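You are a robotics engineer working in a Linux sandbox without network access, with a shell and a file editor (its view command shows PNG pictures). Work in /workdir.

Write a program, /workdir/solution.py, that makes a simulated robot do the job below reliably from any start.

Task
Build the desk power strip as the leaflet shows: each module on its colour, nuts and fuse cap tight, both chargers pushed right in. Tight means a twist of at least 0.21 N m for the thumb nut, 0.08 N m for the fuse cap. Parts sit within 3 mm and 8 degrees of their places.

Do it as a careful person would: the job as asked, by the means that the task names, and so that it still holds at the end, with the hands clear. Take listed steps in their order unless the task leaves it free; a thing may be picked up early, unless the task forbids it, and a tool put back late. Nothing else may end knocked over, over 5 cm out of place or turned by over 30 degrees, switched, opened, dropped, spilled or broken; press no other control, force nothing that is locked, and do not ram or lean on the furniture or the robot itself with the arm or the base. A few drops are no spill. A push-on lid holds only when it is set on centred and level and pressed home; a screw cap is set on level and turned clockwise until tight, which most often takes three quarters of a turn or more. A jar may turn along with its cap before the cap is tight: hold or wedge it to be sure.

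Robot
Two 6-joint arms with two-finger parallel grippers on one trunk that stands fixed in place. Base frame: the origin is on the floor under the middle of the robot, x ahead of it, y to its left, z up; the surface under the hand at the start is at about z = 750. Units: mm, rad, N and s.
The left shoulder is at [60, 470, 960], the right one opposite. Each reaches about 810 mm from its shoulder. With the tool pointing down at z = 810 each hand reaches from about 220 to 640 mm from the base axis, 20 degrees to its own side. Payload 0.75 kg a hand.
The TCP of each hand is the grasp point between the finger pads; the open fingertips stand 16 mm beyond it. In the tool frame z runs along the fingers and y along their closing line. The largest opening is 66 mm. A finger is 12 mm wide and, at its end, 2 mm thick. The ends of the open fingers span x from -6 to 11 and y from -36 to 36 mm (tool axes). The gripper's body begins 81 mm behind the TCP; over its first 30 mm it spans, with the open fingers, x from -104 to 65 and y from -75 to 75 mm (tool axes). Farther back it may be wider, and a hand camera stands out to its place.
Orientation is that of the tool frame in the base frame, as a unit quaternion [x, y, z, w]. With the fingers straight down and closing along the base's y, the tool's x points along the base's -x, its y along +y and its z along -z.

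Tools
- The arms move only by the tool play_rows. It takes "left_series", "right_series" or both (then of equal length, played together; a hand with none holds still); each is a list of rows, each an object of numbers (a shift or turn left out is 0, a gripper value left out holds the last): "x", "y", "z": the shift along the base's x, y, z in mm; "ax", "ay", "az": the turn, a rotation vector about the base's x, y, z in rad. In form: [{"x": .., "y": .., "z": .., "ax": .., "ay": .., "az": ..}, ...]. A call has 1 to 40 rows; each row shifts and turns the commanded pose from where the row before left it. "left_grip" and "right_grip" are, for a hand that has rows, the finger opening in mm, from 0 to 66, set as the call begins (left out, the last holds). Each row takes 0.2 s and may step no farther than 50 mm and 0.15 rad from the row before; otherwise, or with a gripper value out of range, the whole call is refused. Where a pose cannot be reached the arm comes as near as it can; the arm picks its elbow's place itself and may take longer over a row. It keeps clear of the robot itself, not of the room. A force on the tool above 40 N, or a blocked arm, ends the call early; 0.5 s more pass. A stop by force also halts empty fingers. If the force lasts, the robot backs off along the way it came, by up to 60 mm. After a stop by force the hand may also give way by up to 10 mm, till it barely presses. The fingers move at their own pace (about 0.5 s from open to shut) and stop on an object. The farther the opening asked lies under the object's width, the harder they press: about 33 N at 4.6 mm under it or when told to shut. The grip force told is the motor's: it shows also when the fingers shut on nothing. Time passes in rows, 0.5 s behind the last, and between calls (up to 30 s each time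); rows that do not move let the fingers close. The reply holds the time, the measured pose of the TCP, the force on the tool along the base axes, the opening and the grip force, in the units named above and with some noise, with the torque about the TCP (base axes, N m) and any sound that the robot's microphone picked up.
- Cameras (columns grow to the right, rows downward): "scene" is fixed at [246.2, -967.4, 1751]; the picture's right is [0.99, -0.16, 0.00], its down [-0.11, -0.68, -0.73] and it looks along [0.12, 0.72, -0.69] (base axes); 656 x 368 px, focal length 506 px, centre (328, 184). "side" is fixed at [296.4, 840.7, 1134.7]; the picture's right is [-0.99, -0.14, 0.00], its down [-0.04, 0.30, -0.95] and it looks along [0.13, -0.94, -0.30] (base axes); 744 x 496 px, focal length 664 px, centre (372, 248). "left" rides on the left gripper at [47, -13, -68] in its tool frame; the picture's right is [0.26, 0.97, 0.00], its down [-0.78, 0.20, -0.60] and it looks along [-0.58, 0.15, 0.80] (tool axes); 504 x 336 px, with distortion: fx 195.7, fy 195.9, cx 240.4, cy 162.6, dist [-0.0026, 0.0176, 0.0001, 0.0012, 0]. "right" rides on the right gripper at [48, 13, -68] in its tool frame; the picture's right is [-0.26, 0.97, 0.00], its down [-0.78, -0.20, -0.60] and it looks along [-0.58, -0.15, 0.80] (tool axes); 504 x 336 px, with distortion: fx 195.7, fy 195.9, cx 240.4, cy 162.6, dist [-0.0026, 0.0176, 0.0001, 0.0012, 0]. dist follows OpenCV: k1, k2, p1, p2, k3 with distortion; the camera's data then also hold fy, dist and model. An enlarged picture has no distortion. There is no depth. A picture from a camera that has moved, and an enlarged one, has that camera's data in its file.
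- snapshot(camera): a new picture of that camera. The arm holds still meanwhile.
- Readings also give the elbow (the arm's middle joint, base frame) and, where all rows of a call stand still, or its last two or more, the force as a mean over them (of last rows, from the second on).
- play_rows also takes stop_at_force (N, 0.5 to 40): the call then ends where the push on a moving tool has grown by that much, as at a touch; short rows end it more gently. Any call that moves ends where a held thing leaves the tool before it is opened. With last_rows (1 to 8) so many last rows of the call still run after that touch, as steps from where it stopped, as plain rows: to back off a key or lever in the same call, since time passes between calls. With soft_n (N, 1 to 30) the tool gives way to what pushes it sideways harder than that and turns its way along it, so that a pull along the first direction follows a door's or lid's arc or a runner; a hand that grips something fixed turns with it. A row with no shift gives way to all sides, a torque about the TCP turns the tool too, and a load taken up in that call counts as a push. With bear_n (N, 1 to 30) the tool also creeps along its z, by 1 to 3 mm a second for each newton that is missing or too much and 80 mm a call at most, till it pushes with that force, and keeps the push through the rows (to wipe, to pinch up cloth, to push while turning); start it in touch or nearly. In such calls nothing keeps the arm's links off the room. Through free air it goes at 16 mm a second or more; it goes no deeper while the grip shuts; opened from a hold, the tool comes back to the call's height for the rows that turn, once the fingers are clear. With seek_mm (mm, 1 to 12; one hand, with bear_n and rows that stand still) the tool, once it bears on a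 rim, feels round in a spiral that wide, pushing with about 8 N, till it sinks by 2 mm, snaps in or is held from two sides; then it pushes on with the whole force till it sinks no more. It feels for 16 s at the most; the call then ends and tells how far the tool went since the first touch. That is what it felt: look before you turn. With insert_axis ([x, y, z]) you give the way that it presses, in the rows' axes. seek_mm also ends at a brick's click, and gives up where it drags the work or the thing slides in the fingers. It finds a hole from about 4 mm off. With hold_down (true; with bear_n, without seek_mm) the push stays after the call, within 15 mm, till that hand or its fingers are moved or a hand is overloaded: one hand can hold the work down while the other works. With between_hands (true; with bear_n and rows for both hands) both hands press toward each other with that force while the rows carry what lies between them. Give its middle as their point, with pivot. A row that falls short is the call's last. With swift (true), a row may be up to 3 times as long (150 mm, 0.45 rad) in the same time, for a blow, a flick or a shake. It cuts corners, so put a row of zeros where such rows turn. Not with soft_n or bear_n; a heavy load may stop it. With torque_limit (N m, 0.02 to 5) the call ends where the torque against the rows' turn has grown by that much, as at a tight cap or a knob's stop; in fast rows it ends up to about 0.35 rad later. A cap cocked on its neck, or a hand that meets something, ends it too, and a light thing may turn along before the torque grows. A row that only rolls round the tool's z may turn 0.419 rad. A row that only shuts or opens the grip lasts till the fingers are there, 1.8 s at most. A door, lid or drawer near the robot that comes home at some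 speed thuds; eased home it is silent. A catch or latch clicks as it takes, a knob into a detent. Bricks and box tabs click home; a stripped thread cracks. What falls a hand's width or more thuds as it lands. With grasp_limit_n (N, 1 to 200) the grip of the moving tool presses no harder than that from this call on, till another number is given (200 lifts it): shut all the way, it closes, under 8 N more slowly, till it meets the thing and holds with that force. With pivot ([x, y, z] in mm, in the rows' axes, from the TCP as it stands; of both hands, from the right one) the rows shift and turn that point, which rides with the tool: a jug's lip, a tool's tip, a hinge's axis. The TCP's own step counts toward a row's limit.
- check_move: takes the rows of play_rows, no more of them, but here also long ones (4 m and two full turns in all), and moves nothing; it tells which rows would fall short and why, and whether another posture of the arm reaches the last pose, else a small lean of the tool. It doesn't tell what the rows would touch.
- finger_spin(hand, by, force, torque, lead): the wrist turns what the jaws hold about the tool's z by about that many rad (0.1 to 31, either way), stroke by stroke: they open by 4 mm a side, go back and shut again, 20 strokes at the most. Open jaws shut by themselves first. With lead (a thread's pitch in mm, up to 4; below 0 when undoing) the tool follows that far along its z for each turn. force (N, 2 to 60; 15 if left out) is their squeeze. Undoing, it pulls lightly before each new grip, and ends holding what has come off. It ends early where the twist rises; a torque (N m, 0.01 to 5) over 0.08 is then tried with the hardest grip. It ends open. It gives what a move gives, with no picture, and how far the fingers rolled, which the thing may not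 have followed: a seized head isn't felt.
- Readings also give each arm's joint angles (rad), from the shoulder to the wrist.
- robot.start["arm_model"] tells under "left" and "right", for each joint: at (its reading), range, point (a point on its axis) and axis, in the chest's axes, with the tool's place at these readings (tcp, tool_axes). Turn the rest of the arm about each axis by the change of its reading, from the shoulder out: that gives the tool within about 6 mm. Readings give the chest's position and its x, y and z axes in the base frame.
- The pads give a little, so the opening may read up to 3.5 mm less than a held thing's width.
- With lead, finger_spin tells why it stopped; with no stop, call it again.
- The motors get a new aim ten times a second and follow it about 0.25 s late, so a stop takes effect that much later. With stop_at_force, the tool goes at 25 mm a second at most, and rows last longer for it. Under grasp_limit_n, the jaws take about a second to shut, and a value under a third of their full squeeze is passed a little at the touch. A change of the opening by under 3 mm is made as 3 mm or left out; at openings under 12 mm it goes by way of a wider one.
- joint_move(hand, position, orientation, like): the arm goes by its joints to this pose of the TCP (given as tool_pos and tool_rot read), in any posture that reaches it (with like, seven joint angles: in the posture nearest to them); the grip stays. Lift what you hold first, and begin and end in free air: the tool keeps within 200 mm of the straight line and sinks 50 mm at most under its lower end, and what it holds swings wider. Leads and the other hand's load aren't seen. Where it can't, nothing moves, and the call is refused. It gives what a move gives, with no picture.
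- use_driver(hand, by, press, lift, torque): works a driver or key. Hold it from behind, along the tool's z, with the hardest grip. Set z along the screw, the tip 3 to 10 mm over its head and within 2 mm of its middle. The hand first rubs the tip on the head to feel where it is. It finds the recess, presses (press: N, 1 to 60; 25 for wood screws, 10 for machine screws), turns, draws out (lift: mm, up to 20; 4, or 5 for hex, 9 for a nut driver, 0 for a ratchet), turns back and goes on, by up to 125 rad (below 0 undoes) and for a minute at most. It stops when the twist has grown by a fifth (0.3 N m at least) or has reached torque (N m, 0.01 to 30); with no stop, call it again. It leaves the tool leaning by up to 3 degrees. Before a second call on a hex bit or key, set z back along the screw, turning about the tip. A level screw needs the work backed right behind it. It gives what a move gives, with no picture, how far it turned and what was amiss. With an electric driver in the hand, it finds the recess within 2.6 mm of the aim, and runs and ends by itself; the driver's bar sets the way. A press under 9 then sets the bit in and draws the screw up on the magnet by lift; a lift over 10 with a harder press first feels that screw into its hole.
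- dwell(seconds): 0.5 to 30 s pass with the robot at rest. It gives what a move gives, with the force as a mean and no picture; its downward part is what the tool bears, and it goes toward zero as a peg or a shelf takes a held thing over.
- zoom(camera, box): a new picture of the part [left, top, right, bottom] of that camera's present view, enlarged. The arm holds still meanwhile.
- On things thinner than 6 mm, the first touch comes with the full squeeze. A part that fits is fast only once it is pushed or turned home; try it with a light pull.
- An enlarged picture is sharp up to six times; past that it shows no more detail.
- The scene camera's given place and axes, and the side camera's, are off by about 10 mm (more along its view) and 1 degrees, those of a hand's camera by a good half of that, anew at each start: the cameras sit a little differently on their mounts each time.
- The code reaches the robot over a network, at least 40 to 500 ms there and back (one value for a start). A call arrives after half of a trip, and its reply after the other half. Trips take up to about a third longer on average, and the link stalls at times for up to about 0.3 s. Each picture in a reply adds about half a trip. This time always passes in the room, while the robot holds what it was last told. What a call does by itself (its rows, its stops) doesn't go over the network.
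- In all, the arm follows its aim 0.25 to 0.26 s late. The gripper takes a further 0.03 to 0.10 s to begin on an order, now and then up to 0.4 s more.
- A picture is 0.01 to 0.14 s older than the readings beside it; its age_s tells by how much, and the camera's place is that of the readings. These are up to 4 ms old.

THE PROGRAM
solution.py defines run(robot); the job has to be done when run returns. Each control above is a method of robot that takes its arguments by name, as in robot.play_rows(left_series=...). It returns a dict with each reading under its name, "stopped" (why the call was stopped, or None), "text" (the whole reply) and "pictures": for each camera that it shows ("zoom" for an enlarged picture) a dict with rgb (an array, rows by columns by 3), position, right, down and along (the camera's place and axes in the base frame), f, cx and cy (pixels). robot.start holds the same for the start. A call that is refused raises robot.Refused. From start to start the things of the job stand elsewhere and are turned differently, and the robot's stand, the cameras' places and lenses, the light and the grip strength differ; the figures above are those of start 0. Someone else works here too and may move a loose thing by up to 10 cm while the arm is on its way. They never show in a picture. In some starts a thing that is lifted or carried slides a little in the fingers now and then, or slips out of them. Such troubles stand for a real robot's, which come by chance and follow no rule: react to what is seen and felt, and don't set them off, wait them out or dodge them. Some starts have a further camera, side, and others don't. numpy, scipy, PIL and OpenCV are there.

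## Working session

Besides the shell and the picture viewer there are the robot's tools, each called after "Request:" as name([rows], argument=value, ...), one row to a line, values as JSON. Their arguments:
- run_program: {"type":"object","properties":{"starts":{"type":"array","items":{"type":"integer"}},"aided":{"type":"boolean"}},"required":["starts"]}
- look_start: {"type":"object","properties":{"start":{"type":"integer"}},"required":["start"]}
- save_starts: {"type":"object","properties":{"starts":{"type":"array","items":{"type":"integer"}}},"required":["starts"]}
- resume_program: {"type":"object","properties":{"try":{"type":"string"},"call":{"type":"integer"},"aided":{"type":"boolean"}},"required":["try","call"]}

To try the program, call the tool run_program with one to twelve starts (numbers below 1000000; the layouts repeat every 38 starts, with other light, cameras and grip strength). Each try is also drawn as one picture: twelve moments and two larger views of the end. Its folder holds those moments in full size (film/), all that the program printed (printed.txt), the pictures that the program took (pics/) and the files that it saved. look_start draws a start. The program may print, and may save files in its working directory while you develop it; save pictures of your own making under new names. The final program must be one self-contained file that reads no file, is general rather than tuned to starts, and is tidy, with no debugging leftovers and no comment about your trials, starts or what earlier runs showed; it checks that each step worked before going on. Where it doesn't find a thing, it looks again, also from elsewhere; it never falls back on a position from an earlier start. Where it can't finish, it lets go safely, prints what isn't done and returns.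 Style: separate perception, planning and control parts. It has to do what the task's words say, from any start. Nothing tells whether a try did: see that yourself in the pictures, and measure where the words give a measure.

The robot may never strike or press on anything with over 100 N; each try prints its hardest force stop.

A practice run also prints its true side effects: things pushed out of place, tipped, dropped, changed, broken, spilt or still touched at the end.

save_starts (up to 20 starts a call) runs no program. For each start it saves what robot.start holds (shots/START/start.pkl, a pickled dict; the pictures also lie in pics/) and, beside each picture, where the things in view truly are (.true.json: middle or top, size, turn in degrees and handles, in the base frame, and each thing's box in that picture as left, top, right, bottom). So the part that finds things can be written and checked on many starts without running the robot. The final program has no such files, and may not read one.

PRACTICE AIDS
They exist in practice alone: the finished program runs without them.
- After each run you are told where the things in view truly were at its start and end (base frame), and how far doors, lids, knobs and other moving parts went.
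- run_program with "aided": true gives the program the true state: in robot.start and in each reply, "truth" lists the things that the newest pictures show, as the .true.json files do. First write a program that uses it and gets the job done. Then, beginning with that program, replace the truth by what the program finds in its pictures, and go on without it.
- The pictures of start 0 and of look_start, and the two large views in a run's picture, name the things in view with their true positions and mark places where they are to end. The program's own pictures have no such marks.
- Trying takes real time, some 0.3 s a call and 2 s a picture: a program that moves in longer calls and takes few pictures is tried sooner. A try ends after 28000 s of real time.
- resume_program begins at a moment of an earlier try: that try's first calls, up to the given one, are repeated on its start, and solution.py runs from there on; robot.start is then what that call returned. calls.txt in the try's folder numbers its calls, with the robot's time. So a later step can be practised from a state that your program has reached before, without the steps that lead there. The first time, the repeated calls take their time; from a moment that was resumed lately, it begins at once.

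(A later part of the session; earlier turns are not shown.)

```bash
cd /workdir; ls; ls dev src runs; cat src/a_geom.py; cat src/b_shape.py
```

```text
dev
pics
runs
shots
solution.py
src
start0
dev:
c1.py
c2.py
c3.py
c4.py
c5.py
c6.py
c7.py
cal.pkl
cal2.pkl
core.py
d1.py
d2.py
d3.py
dims.py
e1.py
e2.py
e3.py
e4.py
e5.py
m.png
m2.png
mont.py
scenes0.png
scenes1.png
scenes2.png
scenes3.png
t1.py
xlib.py

runs:
003_start1
004_start1
005_start1
006_start0
006_start8
007_start0
007_start18
008_start0
008_start12
008_start18
008_start29
008_start7
008_start8
009_start0
009_start8
010_start8

src:
a_geom.py
b_shape.py
import itertools
import math

import cv2
import numpy as np
from scipy.spatial.transform import Rotation

cv2.setNumThreads(1)

# ======================================================================================
# Geometry. Lengths are in mm, angles in rad, poses are 4 x 4 matrices.
# ======================================================================================

EX, EY, EZ = np.eye(3)
DEG = math.pi / 180


def unit(v):
    v = np.asarray(v, float)
    return v / np.maximum(np.linalg.norm(v, axis=-1, keepdims=True), 1e-12)


def norm(v):
    return float(np.linalg.norm(v))


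def wrap(angle):
    return (angle + math.pi) % (2 * math.pi) - math.pi


def rot(vector):
    return cv2.Rodrigues(np.array(vector, float))[0]


def rotvec(matrix):
    return Rotation.from_matrix(matrix[:3, :3]).as_rotvec()


def angle_between(a, b):
    return math.acos(np.clip(unit(a) @ unit(b), -1, 1))


def turn_onto(a, b):
    """The smallest rotation that takes the direction a to the direction b."""
    return rot(unit(np.cross(a, b)) * angle_between(a, b))


def pose(position=(0, 0, 0), rotation=None):
    out = np.eye(4)
    out[:3, 3] = position
    if rotation is not None:
        out[:3, :3] = rotation
    return out


def turn(vector):
    return pose(rotation=rot(vector))


def flat_pose(x, y, z, yaw):
    return pose((x, y, z), rot(EZ * yaw))


def inverse(T):
    return pose(-T[:3, :3].T @ T[:3, 3], T[:3, :3].T)


def apply(T, points):
    return np.asarray(points, float) @ T[:3, :3].T + T[:3, 3]


def shifted(T, by):
    return pose(T[:3, 3] + by, T[:3, :3])


def nudged(T, step):
    """T shifted by step[:3] and turned about its own origin by step[3:], in the outer axes."""
    return pose(T[:3, 3] + step[:3], rot(step[3:]) @ T[:3, :3])


def difference(goal, T):
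    """The step that nudges T onto goal."""
    return np.r_[goal[:3, 3] - T[:3, 3], rotvec(goal[:3, :3] @ T[:3, :3].T)]


def yaw_of(T):
    return math.atan2(T[1, 0], T[0, 0])


def tilt_of(T):
    return angle_between(T[:3, 2], EZ)


# ======================================================================================
# Shapes: the edges that a camera sees of a thing, and the solids that it is made of.
# ======================================================================================

class Shape:
    """Edge points (place, tangent, weight, rounding, face normals), boxes and upright tubes."""

    def __init__(self, spacing=2.0):
        self.spacing = spacing
        self.rows = np.zeros((0, 14))
        self.boxes = []
        self.tubes = []
        self.outlines = []

    def _add(self, points, tangents, weight, rounding=0.0, normals=(0, 0, 0, 0, 0, 0)):
        rows = np.zeros((len(points), 14))
        rows[:, :3], rows[:, 3:6], rows[:, 8:] = points, tangents, normals
        rows[:, 6], rows[:, 7] = weight, rounding
        self.rows = np.vstack([self.rows, rows])

    def line(self, a, b, weight=1.0, rounding=0.0, normals=(0, 0, 0, 0, 0, 0)):
        a, b = np.array(a, float), np.array(b, float)
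        count = max(2, int(norm(b - a) / self.spacing + 0.37))
        share = (np.arange(count) + 1.0) / (count + 1)
        if weight:
            self._add(a + share[:, None] * (b - a), unit(b - a), weight, rounding, normals)

    def rectangle(self, centre, size, weight=1.0):
        """A rectangle; one of its three sizes is zero."""
        u, v = [row for row in np.diag(size) / 2 if row.any()]
        corners = [centre + i * u + j * v for i, j in ((-1, -1), (1, -1), (1, 1), (-1, 1))]
        for k in range(4):
            self.line(corners[k - 1], corners[k], weight)

    def ring(self, centre, radius, weight=1.0):
        count = max(16, int(2 * math.pi * radius / self.spacing + 0.37))
        a = np.arange(count) * 2 * math.pi / count
        cos, sin = np.cos(a), np.sin(a)
        if weight:
            self._add(centre + radius * np.c_[cos, sin, 0 * a], np.c_[-sin, cos, 0 * a], weight)

    def solid(self, centre, size, rounding=0.0):
        self.boxes.append((np.array(centre, float), np.array(size, float) / 2, rounding))

    def block(self, centre, size, rounding=0.0, top=1.0, sides=1.0, bottom=1.0):
        """A box with its twelve edges, weighted by where they lie."""
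        self.solid(centre, size, rounding)
        half = np.array(size, float) / 2 - rounding
        for axis, s, t in itertools.product(range(3), (-1, 1), (-1, 1)):
            along = np.eye(3)[axis]
            n1, n2 = s * np.eye(3)[axis - 1], t * np.eye(3)[axis - 2]
            middle = centre + (n1 + n2) * half
            weight = sides if axis == 2 else top if (n1 + n2)[2] > 0 else bottom
            self.line(middle - along * half, middle + along * half, weight, rounding, np.r_[n1, n2])

    def tube(self, x, y, radius, low, high, top=1.0, sides=1.0, bottom=1.0):
        """An upright cylinder with its two rims and its outline."""
        self.tubes.append((x, y, radius, low, high))
        self.ring((x, y, high), radius, top)
        self.ring((x, y, low), radius, bottom)
        if sides:
            self.outlines.append((x, y, radius, low, high, sides))

    def edges(self, eye):
        """Points, tangents and weights of the edges as they appear from eye (shape's frame)."""
        rows = self.rows
        points, tangents, weights = rows[:, :3].copy(), rows[:, 3:6], rows[:, 6].copy()
        soft = rows[:, 7] > 0
        if soft.any():
            sight, n1, n2 = eye - points[soft], rows[soft, 8:11], rows[soft, 11:14]
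            outline = ((sight * n1).sum(1) > 0) != ((sight * n2).sum(1) > 0)
            out = unit(np.cross(tangents[soft], sight))
            out *= np.sign((out * (n1 + n2)).sum(1))[:, None]
            points[soft] += np.where(outline[:, None], out, unit(n1 + n2)) * rows[soft, 7:8]
            weights[soft] *= np.where(outline, 1.0, 0.3 / (1 + rows[soft, 7]))
        for x, y, radius, low, high, weight in self.outlines:
            away = eye[:2] - (x, y)
            spread = math.acos(min(1.0, radius / max(norm(away), 1e-6)))
            count = max(2, int((high - low) / self.spacing + 0.37))
            z = low + (high - low) * (np.arange(count) + 1.0) / (count + 1)
            for a in math.atan2(away[1], away[0]) + np.array([-spread, spread]):
                line = np.c_[0 * z + x + radius * math.cos(a), 0 * z + y + radius * math.sin(a), z]
                points = np.vstack([points, line])
                tangents = np.vstack([tangents, np.tile(EZ, (count, 1))])
                weights = np.r_[weights, np.full(count, weight if spread > 0.2 else 0.0)]
        return points, tangents, weights

    def hides(self, points, eye, grow=-0.15):
        """Which of the points are hidden from eye by the solids, each grown by so much."""
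        ray = eye - points
        ray = np.where(np.abs(ray) < 1e-9, 1e-9, ray)
        hidden = np.zeros(len(points), bool)
        for centre, half, rounding in self.boxes:
            half = half + grow - (0.45 * rounding if grow < 0 else 0)
            a, b = (centre - half - points) / ray, (centre + half - points) / ray
            hidden |= np.maximum(np.minimum(a, b).max(1), 0) < np.minimum(np.maximum(a, b).min(1), 1)
        for x, y, radius, low, high in self.tubes:
            off = points[:, :2] - (x, y)
            square, mixed = (ray[:, :2] ** 2).sum(1), (off * ray[:, :2]).sum(1)
            root = np.sqrt(np.maximum(mixed ** 2 - square * ((off ** 2).sum(1) - (radius + grow) ** 2), 0))
            a, b = (low - grow - points[:, 2]) / ray[:, 2], (high + grow - points[:, 2]) / ray[:, 2]
            enter = np.maximum(np.maximum((-mixed - root) / square, np.minimum(a, b)), 0)
            hidden |= enter < np.minimum(np.minimum((-mixed + root) / square, np.maximum(a, b)), 1)
        return hidden
```

```bash
cd /workdir; cat dev/xlib.py; cat dev/c1.py; cat dev/c2.py; cat dev/c3.py; cat dev/mont.py
```

```text
import numpy as np, cv2, pickle, os, time
from scipy.spatial.transform import Rotation as Ro
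DOWN=np.diag([-1.,1,-1])
def rot(v): return Ro.from_rotvec(v).as_matrix()
def rv(R): return Ro.from_matrix(R).as_rotvec()
def proj(p,X):
    d=np.array(X,float)-p['position']
    return np.array([p['cx']+p['f']*(d@p['right'])/(d@p['along']), p['cy']+p['f']*(d@p['down'])/(d@p['along'])])
class X:
    def __init__(s,robot):
        s.r=robot; s.st=dict(robot.start); s.log=[]; s.n=0
        s.truth=robot.start.get('truth')
    def call(s,name,**k):
        o=getattr(s.r,name)(**k); s.n+=1
        s.st.update({a:b for a,b in o.items() if a!='pictures'})
        e={a:b for a,b in s.st.items() if a not in('pictures','arm_model')}
        e['call']=(name,k); e['n']=s.n
        e['pictures']={c:{a:b for a,b in p.items() if a!='rgb'} for c,p in o.get('pictures',{}).items()}
        s.log.append(e)
        return o
    def save(s): pickle.dump(s.log,open('log.pkl','wb'))
    def pose(s,h): return np.array(s.st[h+'_tool_pos']),Ro.from_quat(s.st[h+'_tool_rot']).as_matrix()
    def shift(s,h,d,w=(0,0,0),step=30,astep=0.12,**k):
        d=np.array(d,float); w=np.array(w,float)
        n=max(1,int(np.ceil(max(np.linalg.norm(d)/step,np.linalg.norm(w)/astep))))
        rows=[dict(zip(('x','y','z','ax','ay','az'),map(float,np.r_[d,w]/n)))]*n
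        while rows:
            o=s.call('play_rows',**{h+'_series':rows[:40]},**k); rows=rows[40:]
            if o['stopped']: print('stopped',o['stopped']); break
        return o
    def goto(s,h,p,R,it=1,**k):
        for i in range(it):
            p0,R0=s.pose(h)
            o=s.shift(h,np.array(p)-p0,rv(R@R0.T),**k)
        return o
    def snap(s,c):
        return s.call('snapshot',camera=c)['pictures'][c]
    def zoom(s,c,box):
        return s.call('zoom',camera=c,box=[float(b) for b in box])['pictures']['zoom']
    def things(s,name): return [t for t in s.truth if t['name']==name]
from d2 import *
import os
def board():
    s=Shape(8.0); s.block((0,0,-3),(800,340,6),1.0,sides=0,bottom=0.3); return s
def merge(parts):
    s=Shape()
    for sh,off in parts:
        r=sh.rows.copy(); r[:,:3]+=off; s.rows=np.vstack([s.rows,r])
        s.boxes+=[(c+off,h,q) for c,h,q in sh.boxes]
        s.tubes+=[(x+off[0],y+off[1],r,a+off[2],b+off[2]) for x,y,r,a,b in sh.tubes]
        s.outlines+=[(x+off[0],y+off[1],r,a+off[2],b+off[2],w) for x,y,r,a,b,w in sh.outlines]
    return s
hp=dict(h=34,z0=2.5,px=43.4,py=46,pitch=56,fl=14.2,pa=24,ox=45,oy=48,tz=18,tw=26,th=9,sx=195,sr=4,sz=64,st=3)
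cp=dict(px=37.1,py=41.2,pitch=56,sx=195,sr=5)
H=housing(hp); H.rows=H.rows[::2]; C=cover(cp); C.rows=C.rows[C.rows[:,6]>0.5][::2]; B=board(); B.rows[:,6]*=2
SC=merge([(B,np.zeros(3)),(H,np.array([0,35,0.])),(C,np.array([0,130,0.]))])
def pics(run):
    log=pickle.load(open(run+'/log.pkl','rb'))
    fs=[f for f in sorted(glob.glob(run+'/pics/*.png')) if not os.path.basename(f).startswith('000')]
    E=[e for e in log if e['pictures']]
    assert len(fs)==len(E),(len(fs),len(E))
    for e,f in zip(E,fs): e['file']=f
    return log
def pnp(v,M,mask):
    gx=cv2.Sobel(v.img,-1,1,0)/8; gy=cv2.Sobel(v.img,-1,0,1)/8
    xx,yy,xy=(gx*gx).sum(2),(gy*gy).sum(2),(gx*gy).sum(2); den=xx+yy+25
    A=cv2.GaussianBlur(np.dstack([(xx-yy)/den,2*xy/den])*(~mask)[...,None],(0,0),1.5)
    P,uv,n,W=samples(v,SC,M); k=np.flatnonzero(W>0); k=k[::max(1,len(k)//500)]; X=apply(M,P[k]); D=np.c_[n[k,0]**2-n[k,1]**2,2*n[k,0]*n[k,1]]*W[k,None]
    g=np.arange(-5,5.1,0.7)*DEG; ws=np.array(list(itertools.product(g,g,g[::2]))); Rs=Rotation.from_rotvec(ws).as_matrix()
    Y=np.einsum('hij,nj->hni',Rs,X); u=np.round(v.proj(Y.reshape(-1,3))).astype(int)
    S=(A[np.clip(u[:,1],0,335),np.clip(u[:,0],0,503)].reshape(len(ws),-1,2)*D).sum((1,2))
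    M=pose(rotation=Rs[S.argmax()])@M
    for L in(7,6,5,4,3,2.5,2,2):
        P,uv,n,W=samples(v,SC,M); k=W>0; k[k]&=~mask[uv[k,1].astype(int),uv[k,0].astype(int)]&(apply(M,P[k])[:,2]>20)
        P,uv,n,W=P[k],uv[k],n[k],W[k]; d,g=measure(v,uv,n,L); w=W*np.minimum(g/10,1); X=apply(M,P)
        J=np.stack([((v.proj(apply(pose(e[:3],rot(e[3:])),X))-uv)*n).sum(1)/1e-5 for e in np.eye(6)*1e-5],1); x=np.zeros(6)
        for j in range(8):
            r=d-J@x; ww=w/(1+(r/(L/3 if j>1 else L))**2)**2; Hs=J.T@(J*ww[:,None])+np.diag([.05]*3+[3000]*3); x=np.linalg.solve(Hs,J.T@(ww*d))
        M=pose(x[:3],rot(x[3:]))@M
    return M,np.average((np.abs(r)<0.7)&(g>3),weights=W),Hs
if __name__=='__main__':
  out={}
  for run in sorted(glob.glob('/workdir/runs/008_start*')):
    log=pics(run); st=int(run.split('start')[1]); th=json.load(open(f'/workdir/shots/{st}/pics/000_scene.true.json'))['things']
    c=[t for t in th if t['name']=='cover frame'][0]; h=[t for t in th if t['name']=='strip housing'][0]; b=[t for t in th if t['name']=='green parts board'][0]
    f=[t for t in th if t['name']=='fuse'][0]; d=np.array(f['centre'][:2])-b['centre'][:2]
    yaw=math.atan2(d[1],d[0])-math.atan2(10,270); TB=flat_pose(*b['centre'][:2],756,yaw)
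    for side in('left','right'):
        E=[e for e in log if e.get('tag') in(('cal',side),('small',side))]
        ims=np.array([cv2.imread(e['file']).astype(np.float32) for e in E if e['tag'][0]=='cal']); mask=cv2.dilate((np.percentile(ims.max(3),85,axis=0)<42).astype(np.uint8),np.ones((7,7)))>0
        corr=np.eye(4)
        for e in E:
            v=V(e['file']); M,sc,Hs=pnp(v,inverse(v.T)@TB,mask); e['true']=TB@inverse(M); e['read']=v.T; e['score']=sc; e['H']=Hs
        out[st,side]=E
        err=np.array([difference(e['true'],e['read']) for e in E]); err[:,3:]/=DEG; ok=np.array([e['score'] for e in E])>0.55
        print(st,side,ok.sum(),len(E),'score %.2f'%np.median([e['score'] for e in E]),'mean',err[ok].mean(0).round(1),'sd',err[ok].std(0).round(1),flush=True)
  pickle.dump(out,open('cal.pkl','wb'))
from dims import *
np.set_printoptions(suppress=True,linewidth=220)
D=pickle.load(open('cal.pkl','rb'))
def Ry(a): return turn(EY*a)
def Rz(a): return turn(EZ*a)
def chain(q,sg):
    T=pose((60,-470*sg,960))@Rz(q[0]); o=[T]
    T=T@Ry(q[1]); o.append(T); T=T@pose((59.55,0,300))@Ry(q[2]); o.append(T)
    T=T@pose((0,0,200))@Rz(q[3]); o.append(T); T=T@pose((0,0,100))@Ry(q[4]); o.append(T); T=T@Rz(q[5])@pose((0,0,199.7)); o.append(T)
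    return o
def joints(e,side):
    q=np.array(e[side+'_joint angles'])[[0,1,3,4,5,6]]
    return q*([1]*6 if side=='right' else [-1,1,1,-1,1,-1])
def tool(e,side): return pose(e[side+'_tool_pos'],Rotation.from_quat(e[side+'_tool_rot']).as_matrix())
if __name__=='__main__':
 for (st,side),E in D.items():
    sg=1 if side=='right' else -1
    E=[e for e in E if e['score']>0.6]
    d=np.array([difference(tool(e,side),chain(joints(e,side),sg)[-1]) for e in E]); d[:,3:]/=DEG
    X0=[inverse(tool(e,side))@e['read'] for e in E]; dx=np.array([difference(x,X0[0]) for x in X0]); dx[:,3:]/=DEG
    if st in(0,7): print(st,side,'fk',d.mean(0).round(2),d.std(0).round(2),'mount sd',dx.std(0).round(2))
    X=nudged(X0[0],np.r_[dx[:,:3].mean(0),dx[:,3:].mean(0)*DEG])
    Q=[least_squares(lambda q:difference(e['read'],chain(q,sg)[-1]@X)*[1,1,1,300,300,300],joints(e,side)).x for e in E]
    for e,q in zip(E,Q): e['q']=q; e['X']=X
    def res(x,mode):
        o=[]
        for e,q in zip(E,Q):
            dq=x[:6].copy(); 
            if mode>=1:
                c=chain(q,sg); ax=[c[0][:3,2],c[1][:3,1],c[2][:3,1],c[3][:3,2],c[4][:3,1],c[5][:3,2]]
                ms=[(1,(c[1][:3,3]+c[2][:3,3])/2,0.8),(2,(c[2][:3,3]+c[4][:3,3])/2,0.75),(5,apply(c[5],(-10,0,-120)),0.8)]
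                tau=[sum(np.cross(p-c[j][:3,3],-EZ*m*9.81e-3)@ax[j] for k,p,m in ms if k>=j) for j in range(6)]
                dq+=x[18:24]*tau
            T=nudged(np.eye(4),x[12:18]*[1,1,1,1,1,1]) if mode>=0 else np.eye(4)
            W=pose((450,0,756))@T@pose((-450,0,-756))
            o.append(difference(e['true'],W@chain(q+dq,sg)[-1]@nudged(X,x[6:12]))*[1,1,1,200,200,200])
        return np.r_[np.concatenate(o),x[:6]/0.05*.5,x[6:9]/5*.5,x[9:12]/0.01*.5,x[12:15]/1*.5,x[15:18]/[0.0005,0.0005,0.003]*.5,x[18:24]/0.02*.5]
    for mode in(0,1):
        s=least_squares(res,np.zeros(24),args=(mode,),loss='soft_l1',f_scale=1.0,x_scale=np.r_[[.01]*6,1,1,1,.01,.01,.01,1,1,1,.01,.01,.01,[.01]*6],max_nfev=12); r=s.fun[:6*len(E)].reshape(-1,6); r[:,3:]/=200*DEG; x=s.x
        print(st,side,mode,'res',(1.48*np.median(np.abs(r),0)).round(2),'dq',(x[:6]/DEG).round(1),'cam',x[6:9].round(1),(x[9:12]/DEG).round(1),'c',(x[19:23]/DEG).round(2) if mode else '')
 pickle.dump(D,open('cal2.pkl','wb'))
from c2 import *
def ik(T,sg):
    w=T[:3,3]-199.7*T[:3,2]-[60,-470*sg,960]; r=np.hypot(w[0],w[1]); d=norm(w); L=np.hypot(59.55,300); off=math.atan2(59.55,300)
    q1=np.arctan2(w[1],w[0]); e=np.arccos((d*d-L**2-300**2)/(2*L*300))
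    up=np.arctan2(r,w[2])-np.arctan2(300*np.sin(e),L+300*np.cos(e))
    a=Rotation.from_matrix((rot([0,0,q1])@rot([0,up+e,0])).T@T[:3,:3]).as_euler('ZYZ')
    return np.array([q1,up-off,e+off,*a])
def grav(q):
    a=q[1]+0.196; b=q[1]+q[2]; c=chain(q,1); z=c[5][:3,2]; x=c[5][:3,0]
    ax=[c[0][:3,2],c[1][:3,1],c[2][:3,1],c[3][:3,2],c[4][:3,1],c[5][:3,2]]
    return np.sin(a),np.sin(b),[np.cross(z,-EZ)@k for k in ax],[np.cross(x,-EZ)@k for k in ax]
if __name__=='__main__':
 for st in(0,8,12,18,29,7):
  log=pickle.load(open(f'/workdir/runs/008_start{st}/log.pkl','rb'))
  for side in('left','right'):
    sg=1 if side=='right' else -1
    E=[e for e in log if 'cmd' in e and e['cmd'][0]==side]
    qc=np.array([ik(pose(*e['cmd'][1]),sg) for e in E]); q=np.array([ik(tool(e,side),sg) for e in E])
    er=(q-qc)*1000; mv=np.diff(q,axis=0,prepend=q[:1])*1000; G=[grav(a) for a in q]
    o=[]
    for j in range(6):
        k=np.abs(mv[:,j])>40
        F=np.array([[1,np.sign(m[j])]+([g[0],g[1],g[2][j]] if j==1 else [g[1],g[2][j]] if j==2 else [g[2][j]] if j in(3,4) else []) for m,g in zip(mv,G)])
        c=least_squares(lambda c:F[k]@c-er[k,j],np.zeros(F.shape[1]),loss='soft_l1').x; r=F[k]@c-er[k,j]
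        o.append(f"{c.round(1)} r{1.48*np.median(np.abs(r)):.1f}")
    print(st,side[0],' | '.join(o))
    if st==8 and side=='left':
        k=[i for i,e in enumerate(E) if e.get('tag')==('step',side)]; k=[k[0]-1]+k
        for j in(0,1,2,4): print(j,'cmd',((qc[k,j]-qc[k[0],j])*1000).round(1)); print(j,'act',((q[k,j]-qc[k[0],j])*1000).round(1))
 print(log[20]['text'][:200],log[20]['call'][0],[ (e['call'][0],e['time_s']) for e in log[20:26]])
import sys,cv2,numpy as np
def mont(files,out,cols=2,scale=1.0,label=True):
    ims=[cv2.imread(f) if isinstance(f,str) else f for f in files]
    H=max(i.shape[0] for i in ims); W=max(i.shape[1] for i in ims)
    o=[]
    for f,i in zip(files,ims):
        c=np.zeros((H,W,3),np.uint8); c[:i.shape[0],:i.shape[1]]=i
        if scale!=1: c=cv2.resize(c,None,fx=scale,fy=scale,interpolation=cv2.INTER_CUBIC if scale>1 else cv2.INTER_AREA)
        if label and isinstance(f,str): cv2.putText(c,f.split('/')[-1][:-4],(3,12),0,0.45,(0,255,255),1)
        o.append(c)
    while len(o)%cols: o.append(o[0]*0)
    cv2.imwrite(out,np.vstack([np.hstack(o[r*cols:(r+1)*cols]) for r in range(len(o)//cols)]))
if __name__=='__main__':
    mont(sys.argv[4:],sys.argv[1],int(sys.argv[2]),float(sys.argv[3]))
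```

View /workdir/start0/pics/000_scene.png

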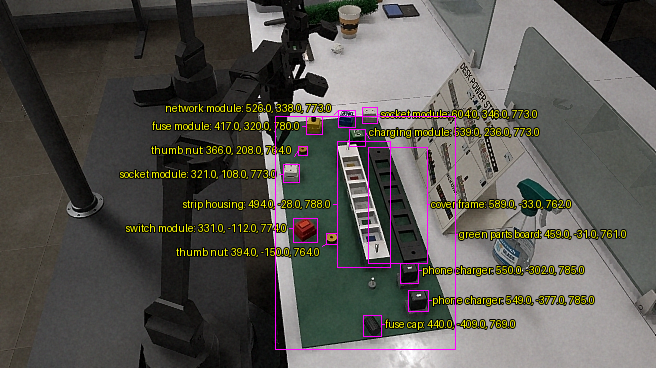

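```bash
cd /workdir; cat dev/dims.py; cat dev/d1.py dev/d2.py dev/d3.py; cat shots/0/pics/000_scene.true.json | python3 -c "
import json,sys
d=json.load(sys.stdin)
for t in d['things']: print(t)
print({k:v for k,v in d.items() if k!='things'})"
```

```text
import json,glob,pickle,sys
exec(open('/workdir/src/a_geom.py').read()); exec(open('/workdir/src/b_shape.py').read())
from scipy.optimize import least_squares
from mont import mont
class V:
    def __init__(s,f):
        j=json.load(open(f[:-4]+'.json')); s.name=f; s.bgr=cv2.imread(f); s.img=cv2.GaussianBlur(s.bgr.astype(np.float32),(0,0),0.8)
        s.T=pose(j['position'],Rotation.from_matrix(np.c_[j['right'],j['down'],j['along']]).as_matrix()); s.f=j['f']; s.c=np.array([j['cx'],j['cy']]); s.dist=j.get('dist')
    def proj(s,X):
        u=X[:,:2]/X[:,2:]
        if s.dist:
            r2=(u**2).sum(1,keepdims=True); k1,k2,p1,p2,_=s.dist; x,y=u[:,:1],u[:,1:]
            u=u*(1+k1*r2+k2*r2*r2)+np.c_[2*p1*x*y+p2*(r2+2*x*x),p1*(r2+2*y*y)+2*p2*x*y]
        return u*s.f+s.c
def samples(v,sh,M):
    eye=inverse(M)[:3,3]; P,T,W=sh.edges(eye); vis=~sh.hides(P,eye)&(W>0)
    uv=v.proj(apply(M,P)); t=unit(v.proj(apply(M,P+0.1*T))-uv); H,Wd=v.img.shape[:2]
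    vis&=(uv[:,0]>3)&(uv[:,0]<Wd-4)&(uv[:,1]>3)&(uv[:,1]<H-4)
    return P,uv,np.c_[-t[:,1],t[:,0]],W*vis
def measure(v,uv,n,L):
    s=np.arange(-L-1.5,L+1.6,0.5); t=np.c_[n[:,1],-n[:,0]]; prof=0
    for k in(-2,0,2):
        q=(uv[:,None]+k*t[:,None]+s[None,:,None]*n[:,None]).astype(np.float32)
        prof=prof+cv2.remap(v.img,q[...,0],q[...,1],cv2.INTER_LINEAR,borderMode=cv2.BORDER_REPLICATE)/3
    g=np.linalg.norm(prof[:,2:]-prof[:,:-2],axis=2); s=s[1:-1]
    pk=(g[:,1:-1]>=g[:,:-2])&(g[:,1:-1]>g[:,2:])
    sc=pk*np.sqrt(g[:,1:-1])*np.exp(-0.5*(s[1:-1]/(0.7*L))**2)
    i=sc.argmax(1)+1; r=np.arange(len(i)); a,b,c=g[r,i-1],g[r,i],g[r,i+1]
    d=s[i]+0.25*(a-c)/np.minimum(a-2*b+c,-1e-6)
    return d,b*(sc.max(1)>0)
def coarse(v,sh,M,rng=90):
    gx=cv2.Sobel(v.img,-1,1,0)/8; gy=cv2.Sobel(v.img,-1,0,1)/8
    xx,yy,xy=(gx*gx).sum(2),(gy*gy).sum(2),(gx*gy).sum(2); den=xx+yy+16
    A=cv2.GaussianBlur(np.dstack([(xx-yy)/den,2*xy/den]),(0,0),3)
    P,uv,n,W=samples(v,sh,M); k=W>0
    if k.sum()<10: return M
    A=np.pad(A,((rng,rng),(rng,rng),(0,0))); S=0
    for (x,y),(a,b),w in zip(np.round(uv[k]).astype(int),n[k],W[k]):
        S=S+w*(A[y:y+2*rng+1,x:x+2*rng+1]@np.array([a*a-b*b,2*a*b],np.float32))
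    y,x=np.unravel_index(S.argmax(),S.shape); d=np.array([x-rng,y-rng])
    m=uv[k].mean(0); r0=np.r_[(m-v.c)/v.f,1]; r1=np.r_[(m+d-v.c)/v.f,1]
    return pose(rotation=turn_onto(r0,r1))@M
def draw(v,sh,M,z=2,crop=True):
    P,uv,n,W=samples(v,sh,M); im=cv2.resize(v.bgr,None,fx=z,fy=z,interpolation=cv2.INTER_CUBIC)
    q=(uv[W>0]+0.5)*z-0.5
    for p in q: cv2.circle(im,tuple(np.round(p*4).astype(int)),4,(255,0,255),-1,cv2.LINE_AA,2)
    if crop:
        a=np.maximum(q.min(0)-15,0).astype(int); b=(q.max(0)+15).astype(int); im=im[a[1]:b[1],a[0]:b[0]]
    return im
def fit(make,par,free,obs,sched=(10,7,5,4,3,2.5),prior=0.05):
    """obs: list of [view, M(object->camera)]"""
    par=dict(par); p0=dict(par)
    for it,L in enumerate(sched):
        sh=make(par); fr=free if it>0 else []
        shs=[make({**par,k:par[k]+1e-6}) for k in fr]
        N=len(fr)+6*len(obs); Js=[];ds=[];ws=[]
        for i,(v,M) in enumerate(obs):
            P,uv,n,W=samples(v,sh,M); d,g=measure(v,uv,n,L); k=(W>0)&(g>2.5); eye=inverse(M)[:3,3]
            J=np.zeros((len(P),N))
            for a,s2 in enumerate(shs):
                J[:,a]=((v.proj(apply(M,s2.edges(eye)[0]))-uv)*n).sum(1)/1e-6
            for a in range(6):
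                e=np.eye(6)[a]*1e-5; J[:,len(fr)+6*i+a]=((v.proj(apply(nudged(M,e),P))-uv)*n).sum(1)/1e-5
            Js.append(J[k]); ds.append(d[k]); ws.append((W*np.minimum(g/10,1))[k])
        J=np.vstack(Js); d=np.concatenate(ds); w=np.concatenate(ws); x=np.zeros(N)
        reg=np.r_[np.full(len(fr),prior),np.tile([1e-3,1e-3,1e-2,300,300,300],len(obs))]
        for j in range(12):
            r=d-J@x; ww=w/(1+(r/(L/4 if j>2 else L))**2)**2
            Hs=J.T@(J*ww[:,None])+np.diag(reg); x=np.linalg.solve(Hs,J.T@(ww*d))
        for a,k in enumerate(fr): par[k]+=x[a]
        for i,o in enumerate(obs): o[1]=nudged(o[1],x[len(fr)+6*i:][:6])
    sd=np.sqrt(np.diag(np.linalg.inv(Hs)))
    print('n',len(d),'inl %.2f'%np.mean(np.abs(r)<1),' '.join(f'{k}={par[k]:.2f}({s:.2f})' for k,s in zip(free,sd)))
    return par
def truth(start,name):
    for f in glob.glob(f'/workdir/shots/{start}/pics/*scene.true.json'):
        return [t for t in json.load(open(f))['things'] if t['name']==name]
def zooms(start): return sorted(glob.glob(f'/workdir/runs/007_start{start}/pics/*zoom.png'))
def views_of(start,X,margin=60,n=2):
    out=[]
    for f in zooms(start):
        v=V(f); u=v.proj(apply(inverse(v.T),[X]))[0]; H,W=v.img.shape[:2]
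        if margin<u[0]<W-margin and margin<u[1]<H-margin: out.append((norm(u-[W/2,H/2]),W,v))
    res=[]
    for W in set(o[1] for o in out): res+=[o[2] for o in sorted([o for o in out if o[1]==W],key=lambda o:o[0])[:n]]
    return res
from dims import *
def module(kind):
    def make(p):
        s=Shape(1.5)
        s.block((0,0,(p['z0']+p['z1'])/2),(42,45,p['z1']-p['z0']),p['r1'],bottom=0.5)
        s.block((0,0,(p['z1']+34)/2-2),(p['ux'],p['uy'],34-p['z1']+4),p['r2'],bottom=0)
        if kind=='socket':
            s.ring((0,0,34),p['R'])
            for y in(-1,1): s.ring((0,y*p['hy'],34),p['hr'])
        if kind=='fuse':
            s.tube(0,0,p['nr'],34,p['nz'],top=0); s.ring((0,0,48),p['nt']); s.ring((0,0,48),p['hr'])
        if kind in('network','charging'):
            for y in(-1,1): s.rectangle(np.array((0,y*p['py'],34.2)),(p['px'],p['pw'],0))
        if kind=='switch':
            s.rectangle(np.array((0,0,34.2)),(p['px'],p['pw'],0)); s.block((0,0,35.5),(p['kx'],p['ky'],3),0.5,bottom=0,sides=0)
        return s
    return make
base=dict(z0=2,z1=20,ux=35,uy=38,r1=0.5,r2=1.2)
ex=dict(socket=dict(R=16,hy=9.5,hr=2.8),fuse=dict(nr=8,nz=47,nt=7,hr=3.8),network=dict(py=9,px=16,pw=13),charging=dict(py=9,px=14,pw=7),switch=dict(px=18,pw=28,kx=13,ky=23))
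ims=[]
for kind in ex:
    make=module(kind); par={**base,**ex[kind]}; obs=[]
    for st in(0,18):
        for t in truth(st,kind+' module'):
            T=flat_pose(*t['centre'][:2],756,t['yaw']*DEG)
            for v in views_of(st,t['centre'],n=1): obs.append([v,coarse(v,make(par),inverse(v.T)@T)])
    print(kind,len(obs),end=' ')
    par=fit(make,par,[k for k in par if k not in('r1','r2')],obs,sched=(10,10,7,5,4,3,2.5))
    for v,M in obs[:4]:
        im=draw(v,make(par),M,2); ims.append(cv2.resize(im,None,fx=380/max(im.shape),fy=380/max(im.shape),interpolation=cv2.INTER_AREA))
mont(ims,'/workdir/dev/m.png',5)
from dims import *
def housing(p):
    s=Shape(2.0); h=p['h']; w=29; L=215; px,py=p['px']/2,p['py']/2
    s.rectangle(np.array((0,0,h)),(430,58,0))
    s.rectangle(np.array((0,0,p['z0'])),(430,58,0),0.3)
    for x in(-L,L):
        for y in(-w,w): s.line((x,y,p['z0']),(x,y,h),0.3)
    xs=(np.arange(6)-2.5)*p['pitch']
    for y in(-1,1): s.solid((0,y*(w+py)/2,(h+p['z0'])/2),(430,w-py,h-p['z0']))
    e=np.r_[-L,np.c_[xs-px,xs+px].ravel(),L]
    for a,b in e.reshape(-1,2): s.solid(((a+b)/2,0,(h+p['z0'])/2),(b-a,58,h-p['z0']))
    s.solid((0,0,(p['fl']+p['z0'])/2),(430,58,p['fl']-p['z0']))
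    for x in xs:
        s.rectangle(np.array((x,0,p['fl']+.1)),(p['pa'],p['pa'],0),2)
        s.rectangle(np.array((x,0,h)),(p['ox'],p['oy'],0),0.5)
        s.rectangle(np.array((x,0,p['fl']+.1)),(p['px']-.1,p['py']-.1,0),0.3)
        s.rectangle(np.array((x,-29.2,p['tz'])),(p['tw'],0,p['th']),2)
    for x in(-1,1):
        s.tube(x*p['sx'],0,p['sr'],h,p['sz']-1,top=0,bottom=0.3); s.ring((x*p['sx'],0,p['sz']),p['st'])
    return s
def cover(p):
    s=Shape(2.0); h=12; px,py=p['px']/2,p['py']/2; L=215; w=29
    for z,k in((12,1),(0,0.4)):
        s.rectangle(np.array((0,0,z)),(430,58,0),k)
    for x in(-L,L):
        for y in(-w,w): s.line((x,y,0),(x,y,h),0.6)
    xs=(np.arange(6)-2.5)*p['pitch']
    for y in(-1,1): s.solid((0,y*(w+py)/2,6),(430,w-py,12))
    e=np.r_[-L,np.c_[xs-px,xs+px].ravel(),L]
    for a,b in e.reshape(-1,2): s.solid(((a+b)/2,0,6),(b-a,58,12))
    for x in xs:
        s.rectangle(np.array((x,0,12)),(p['px'],p['py'],0),1); s.rectangle(np.array((x,0,0)),(p['px'],p['py'],0),0.4)
    for x in(-1,1): s.ring((x*p['sx'],0,12),p['sr'],2)
    return s
if __name__=='__main__':
  ims=[]
  for name,make,par in(('strip housing',housing,dict(h=30,z0=2,px=43.5,py=46.5,pitch=56,fl=10,pa=22,ox=46,oy=49,tz=15,tw=24,th=9,sx=195,sr=4,sz=64,st=3.2)),('cover frame',cover,dict(px=37,py=40,pitch=56,sx=195,sr=5))):
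    obs=[]
    for st in(0,18):
        t=truth(st,name)[0]; T=flat_pose(*t['centre'][:2],756,t['yaw']*DEG)
        if 'strip' in name: T=T@pose((3.5,0,0))
        vs={}
        for d in(-170,-60,60,170):
            for v in views_of(st,apply(T,(d,0,20)),n=1): vs[v.name]=v
        for v in vs.values(): obs.append([v,coarse(v,make(par),inverse(v.T)@T)])
    for k in range(2): par=fit(make,par,list(par),obs,sched=(10,10,7,5,4,3,2.5))
    for v,M in obs[::3][:6]:
        im=draw(v,make(par),M,2,False); ims.append(cv2.resize(im,(620,400),interpolation=cv2.INTER_AREA))
  mont(ims[:9],'/workdir/dev/m2.png',3)
from d2 import *
def nut(p):
    s=Shape(1.0); s.tube(0,0,p['r'],p['z0'],p['z1'],top=0,bottom=0.5); s.ring((0,0,17),p['rt']); s.ring((0,0,17),p['rh']); s.tube(0,0,p['hub'],0,p['z0'],top=0,bottom=0.5); return s
def cap(p):
    s=Shape(1.0); s.tube(0,0,13,0,p['z1'],top=0.5); s.ring((0,0,36),p['rt']); s.ring((0,0,-.01),p['rh']); s.tubes.append((0,0,p['rt'],0,36)); return s
def charger(p):
    s=Shape(1.0); s.block((0,0,(p['z0']+54)/2),(26,36,54-p['z0']),p['r']); s.rectangle(np.array((0,0,54.1)),(p['ux'],p['uy'],0))
    s.block((0,0,(p['s0']+p['s1'])/2),(p['sx'],p['sy'],p['s1']-p['s0']),0.3); return s
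def fuse(p):
    s=Shape(0.7); s.tube(0,0,p['r'],p['c0'],32,bottom=0.5); s.tube(0,0,p['rb'],p['h'],p['c0'],top=0,bottom=0); s.tube(0,0,10,p['z0'],p['h']); s.ring((0,0,p['h']),p['rh'],0.5); return s
ims=[]
par=dict(h=34,z0=2,px=43.3,py=46,pitch=56,fl=14,pa=24,ox=46,oy=49,tz=18,tw=26,th=9,sx=195,sr=4,sz=64,st=3.2); obs=[]
for st in(0,18):
    t=truth(st,'strip housing')[0]; T=flat_pose(*t['centre'][:2],756,t['yaw']*DEG)@pose((3.5,0,0)); vs={}
    for d in(-170,-60,60,170):
        for v in views_of(st,apply(T,(d,0,20)),n=1): vs[v.name]=v
    for v in vs.values(): obs.append([v,coarse(v,housing(par),inverse(v.T)@T)])
par=fit(housing,par,[k for k in par if k!='h'],obs,sched=(10,10,7,5,4,3,2.5))
for name,make,par in(('thumb nut',nut,dict(r=14,z0=5,z1=16,rt=13,rh=4.2,hub=9)),('fuse cap',cap,dict(z1=33,rt=11,rh=8.5)),('phone charger',charger,dict(z0=14,r=3,ux=5,uy=11,s0=-2,s1=14,sx=40,sy=46)),('fuse',fuse,dict(r=3.1,c0=26,rb=2.9,h=10,z0=0,rh=3.8))):
    obs=[]
    for st in(0,18):
        for t in truth(st,name):
            T=flat_pose(*t['centre'][:2],t['foot_top_z'][0],t['yaw']*DEG)
            for v in views_of(st,t['centre'],n=2):
                if name=='fuse cap':
                    ax=rot(EZ*(t['yaw']+(0 if st==0 else 0))*DEG)@EX
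                    T=pose(t['centre'],turn_onto(EZ,ax))@pose((0,0,-18))
                obs.append([v,coarse(v,make(par),inverse(v.T)@T,70)])
    print(name,len(obs),end=' ')
    par=fit(make,par,list(par),obs,sched=(10,10,7,5,4,3,2.5))
    for v,M in obs[::max(1,len(obs)//4)][:5]:
        im=draw(v,make(par),M,3); ims.append(cv2.resize(im,None,fx=300/max(im.shape),fy=300/max(im.shape),interpolation=cv2.INTER_AREA))
mont(ims,'/workdir/dev/m.png',6)
{'name': 'strip housing', 'centre': [494.0, -28.0, 788.0], 'size': [437.0, 58.0, 64.0], 'yaw': -91.0, 'tilt': 0, 'foot_top_z': [756.0, 820.0], 'box': [337, 141, 390, 267]}
{'name': 'fuse module', 'centre': [417.0, 320.0, 780.0], 'size': [42.0, 45.0, 48.0], 'yaw': -107.0, 'tilt': 0, 'foot_top_z': [756.0, 804.0], 'box': [306, 116, 322, 134]}
{'name': 'switch module', 'centre': [331.0, -112.0, 774.0], 'size': [42.0, 45.0, 37.0], 'yaw': 119.0, 'tilt': 0, 'foot_top_z': [756.0, 793.0], 'box': [293, 218, 317, 242]}
{'name': 'socket module', 'centre': [604.0, 346.0, 773.0], 'size': [42.0, 45.0, 34.0], 'yaw': -97.0, 'tilt': 0, 'foot_top_z': [756.0, 790.0], 'box': [362, 107, 377, 123]}
{'name': 'socket module', 'centre': [321.0, 108.0, 773.0], 'size': [42.0, 45.0, 34.0], 'yaw': 169.0, 'tilt': 0, 'foot_top_z': [756.0, 790.0], 'box': [283, 164, 299, 182]}
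{'name': 'charging module', 'centre': [539.0, 236.0, 773.0], 'size': [42.0, 45.0, 34.0], 'yaw': -177.0, 'tilt': 0, 'foot_top_z': [756.0, 790.0], 'box': [349, 129, 365, 146]}
{'name': 'network module', 'centre': [526.0, 338.0, 773.0], 'size': [42.0, 45.0, 34.0], 'yaw': -114.0, 'tilt': 0, 'foot_top_z': [756.0, 790.0], 'box': [338, 110, 355, 127]}
{'name': 'cover frame', 'centre': [589.0, -33.0, 762.0], 'size': [430.0, 58.0, 12.0], 'yaw': -91.0, 'tilt': 0, 'foot_top_z': [756.0, 768.0], 'box': [368, 147, 427, 263]}
{'name': 'fuse', 'centre': [465.0, -301.0, 772.0], 'size': [6.0, 6.0, 32.0], 'yaw': -91.0, 'tilt': 0, 'foot_top_z': [756.0, 788.0]}
{'name': 'thumb nut', 'centre': [366.0, 208.0, 764.0], 'size': [28.0, 28.0, 17.0], 'yaw': 77.0, 'tilt': 0, 'foot_top_z': [756.0, 773.0], 'box': [298, 146, 307, 155]}
{'name': 'phone charger', 'centre': [550.0, -302.0, 785.0], 'size': [26.0, 36.0, 54.0], 'yaw': -91.0, 'tilt': 0, 'foot_top_z': [758.0, 812.0], 'box': [400, 263, 418, 283]}
{'name': 'thumb nut', 'centre': [394.0, -150.0, 764.0], 'size': [28.0, 28.0, 17.0], 'yaw': 79.0, 'tilt': 0, 'foot_top_z': [756.0, 773.0], 'box': [326, 233, 337, 244]}
{'name': 'phone charger', 'centre': [549.0, -377.0, 785.0], 'size': [26.0, 36.0, 54.0], 'yaw': -91.0, 'tilt': 0, 'foot_top_z': [758.0, 812.0], 'box': [408, 290, 428, 311]}
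{'name': 'fuse cap', 'centre': [440.0, -409.0, 769.0], 'size': [26.0, 26.0, 36.0], 'yaw': -70.0, 'tilt': 90, 'foot_top_z': [756.0, 782.0], 'box': [363, 315, 381, 336]}
{'name': 'green parts board', 'centre': [459.0, -31.0, 761.0], 'size': [800.0, 340.0, 22.0], 'yaw': -91.0, 'tilt': 0, 'foot_top_z': [750.0, 772.0], 'box': [275, 116, 455, 349]}
{'time_s': 0.0}
```

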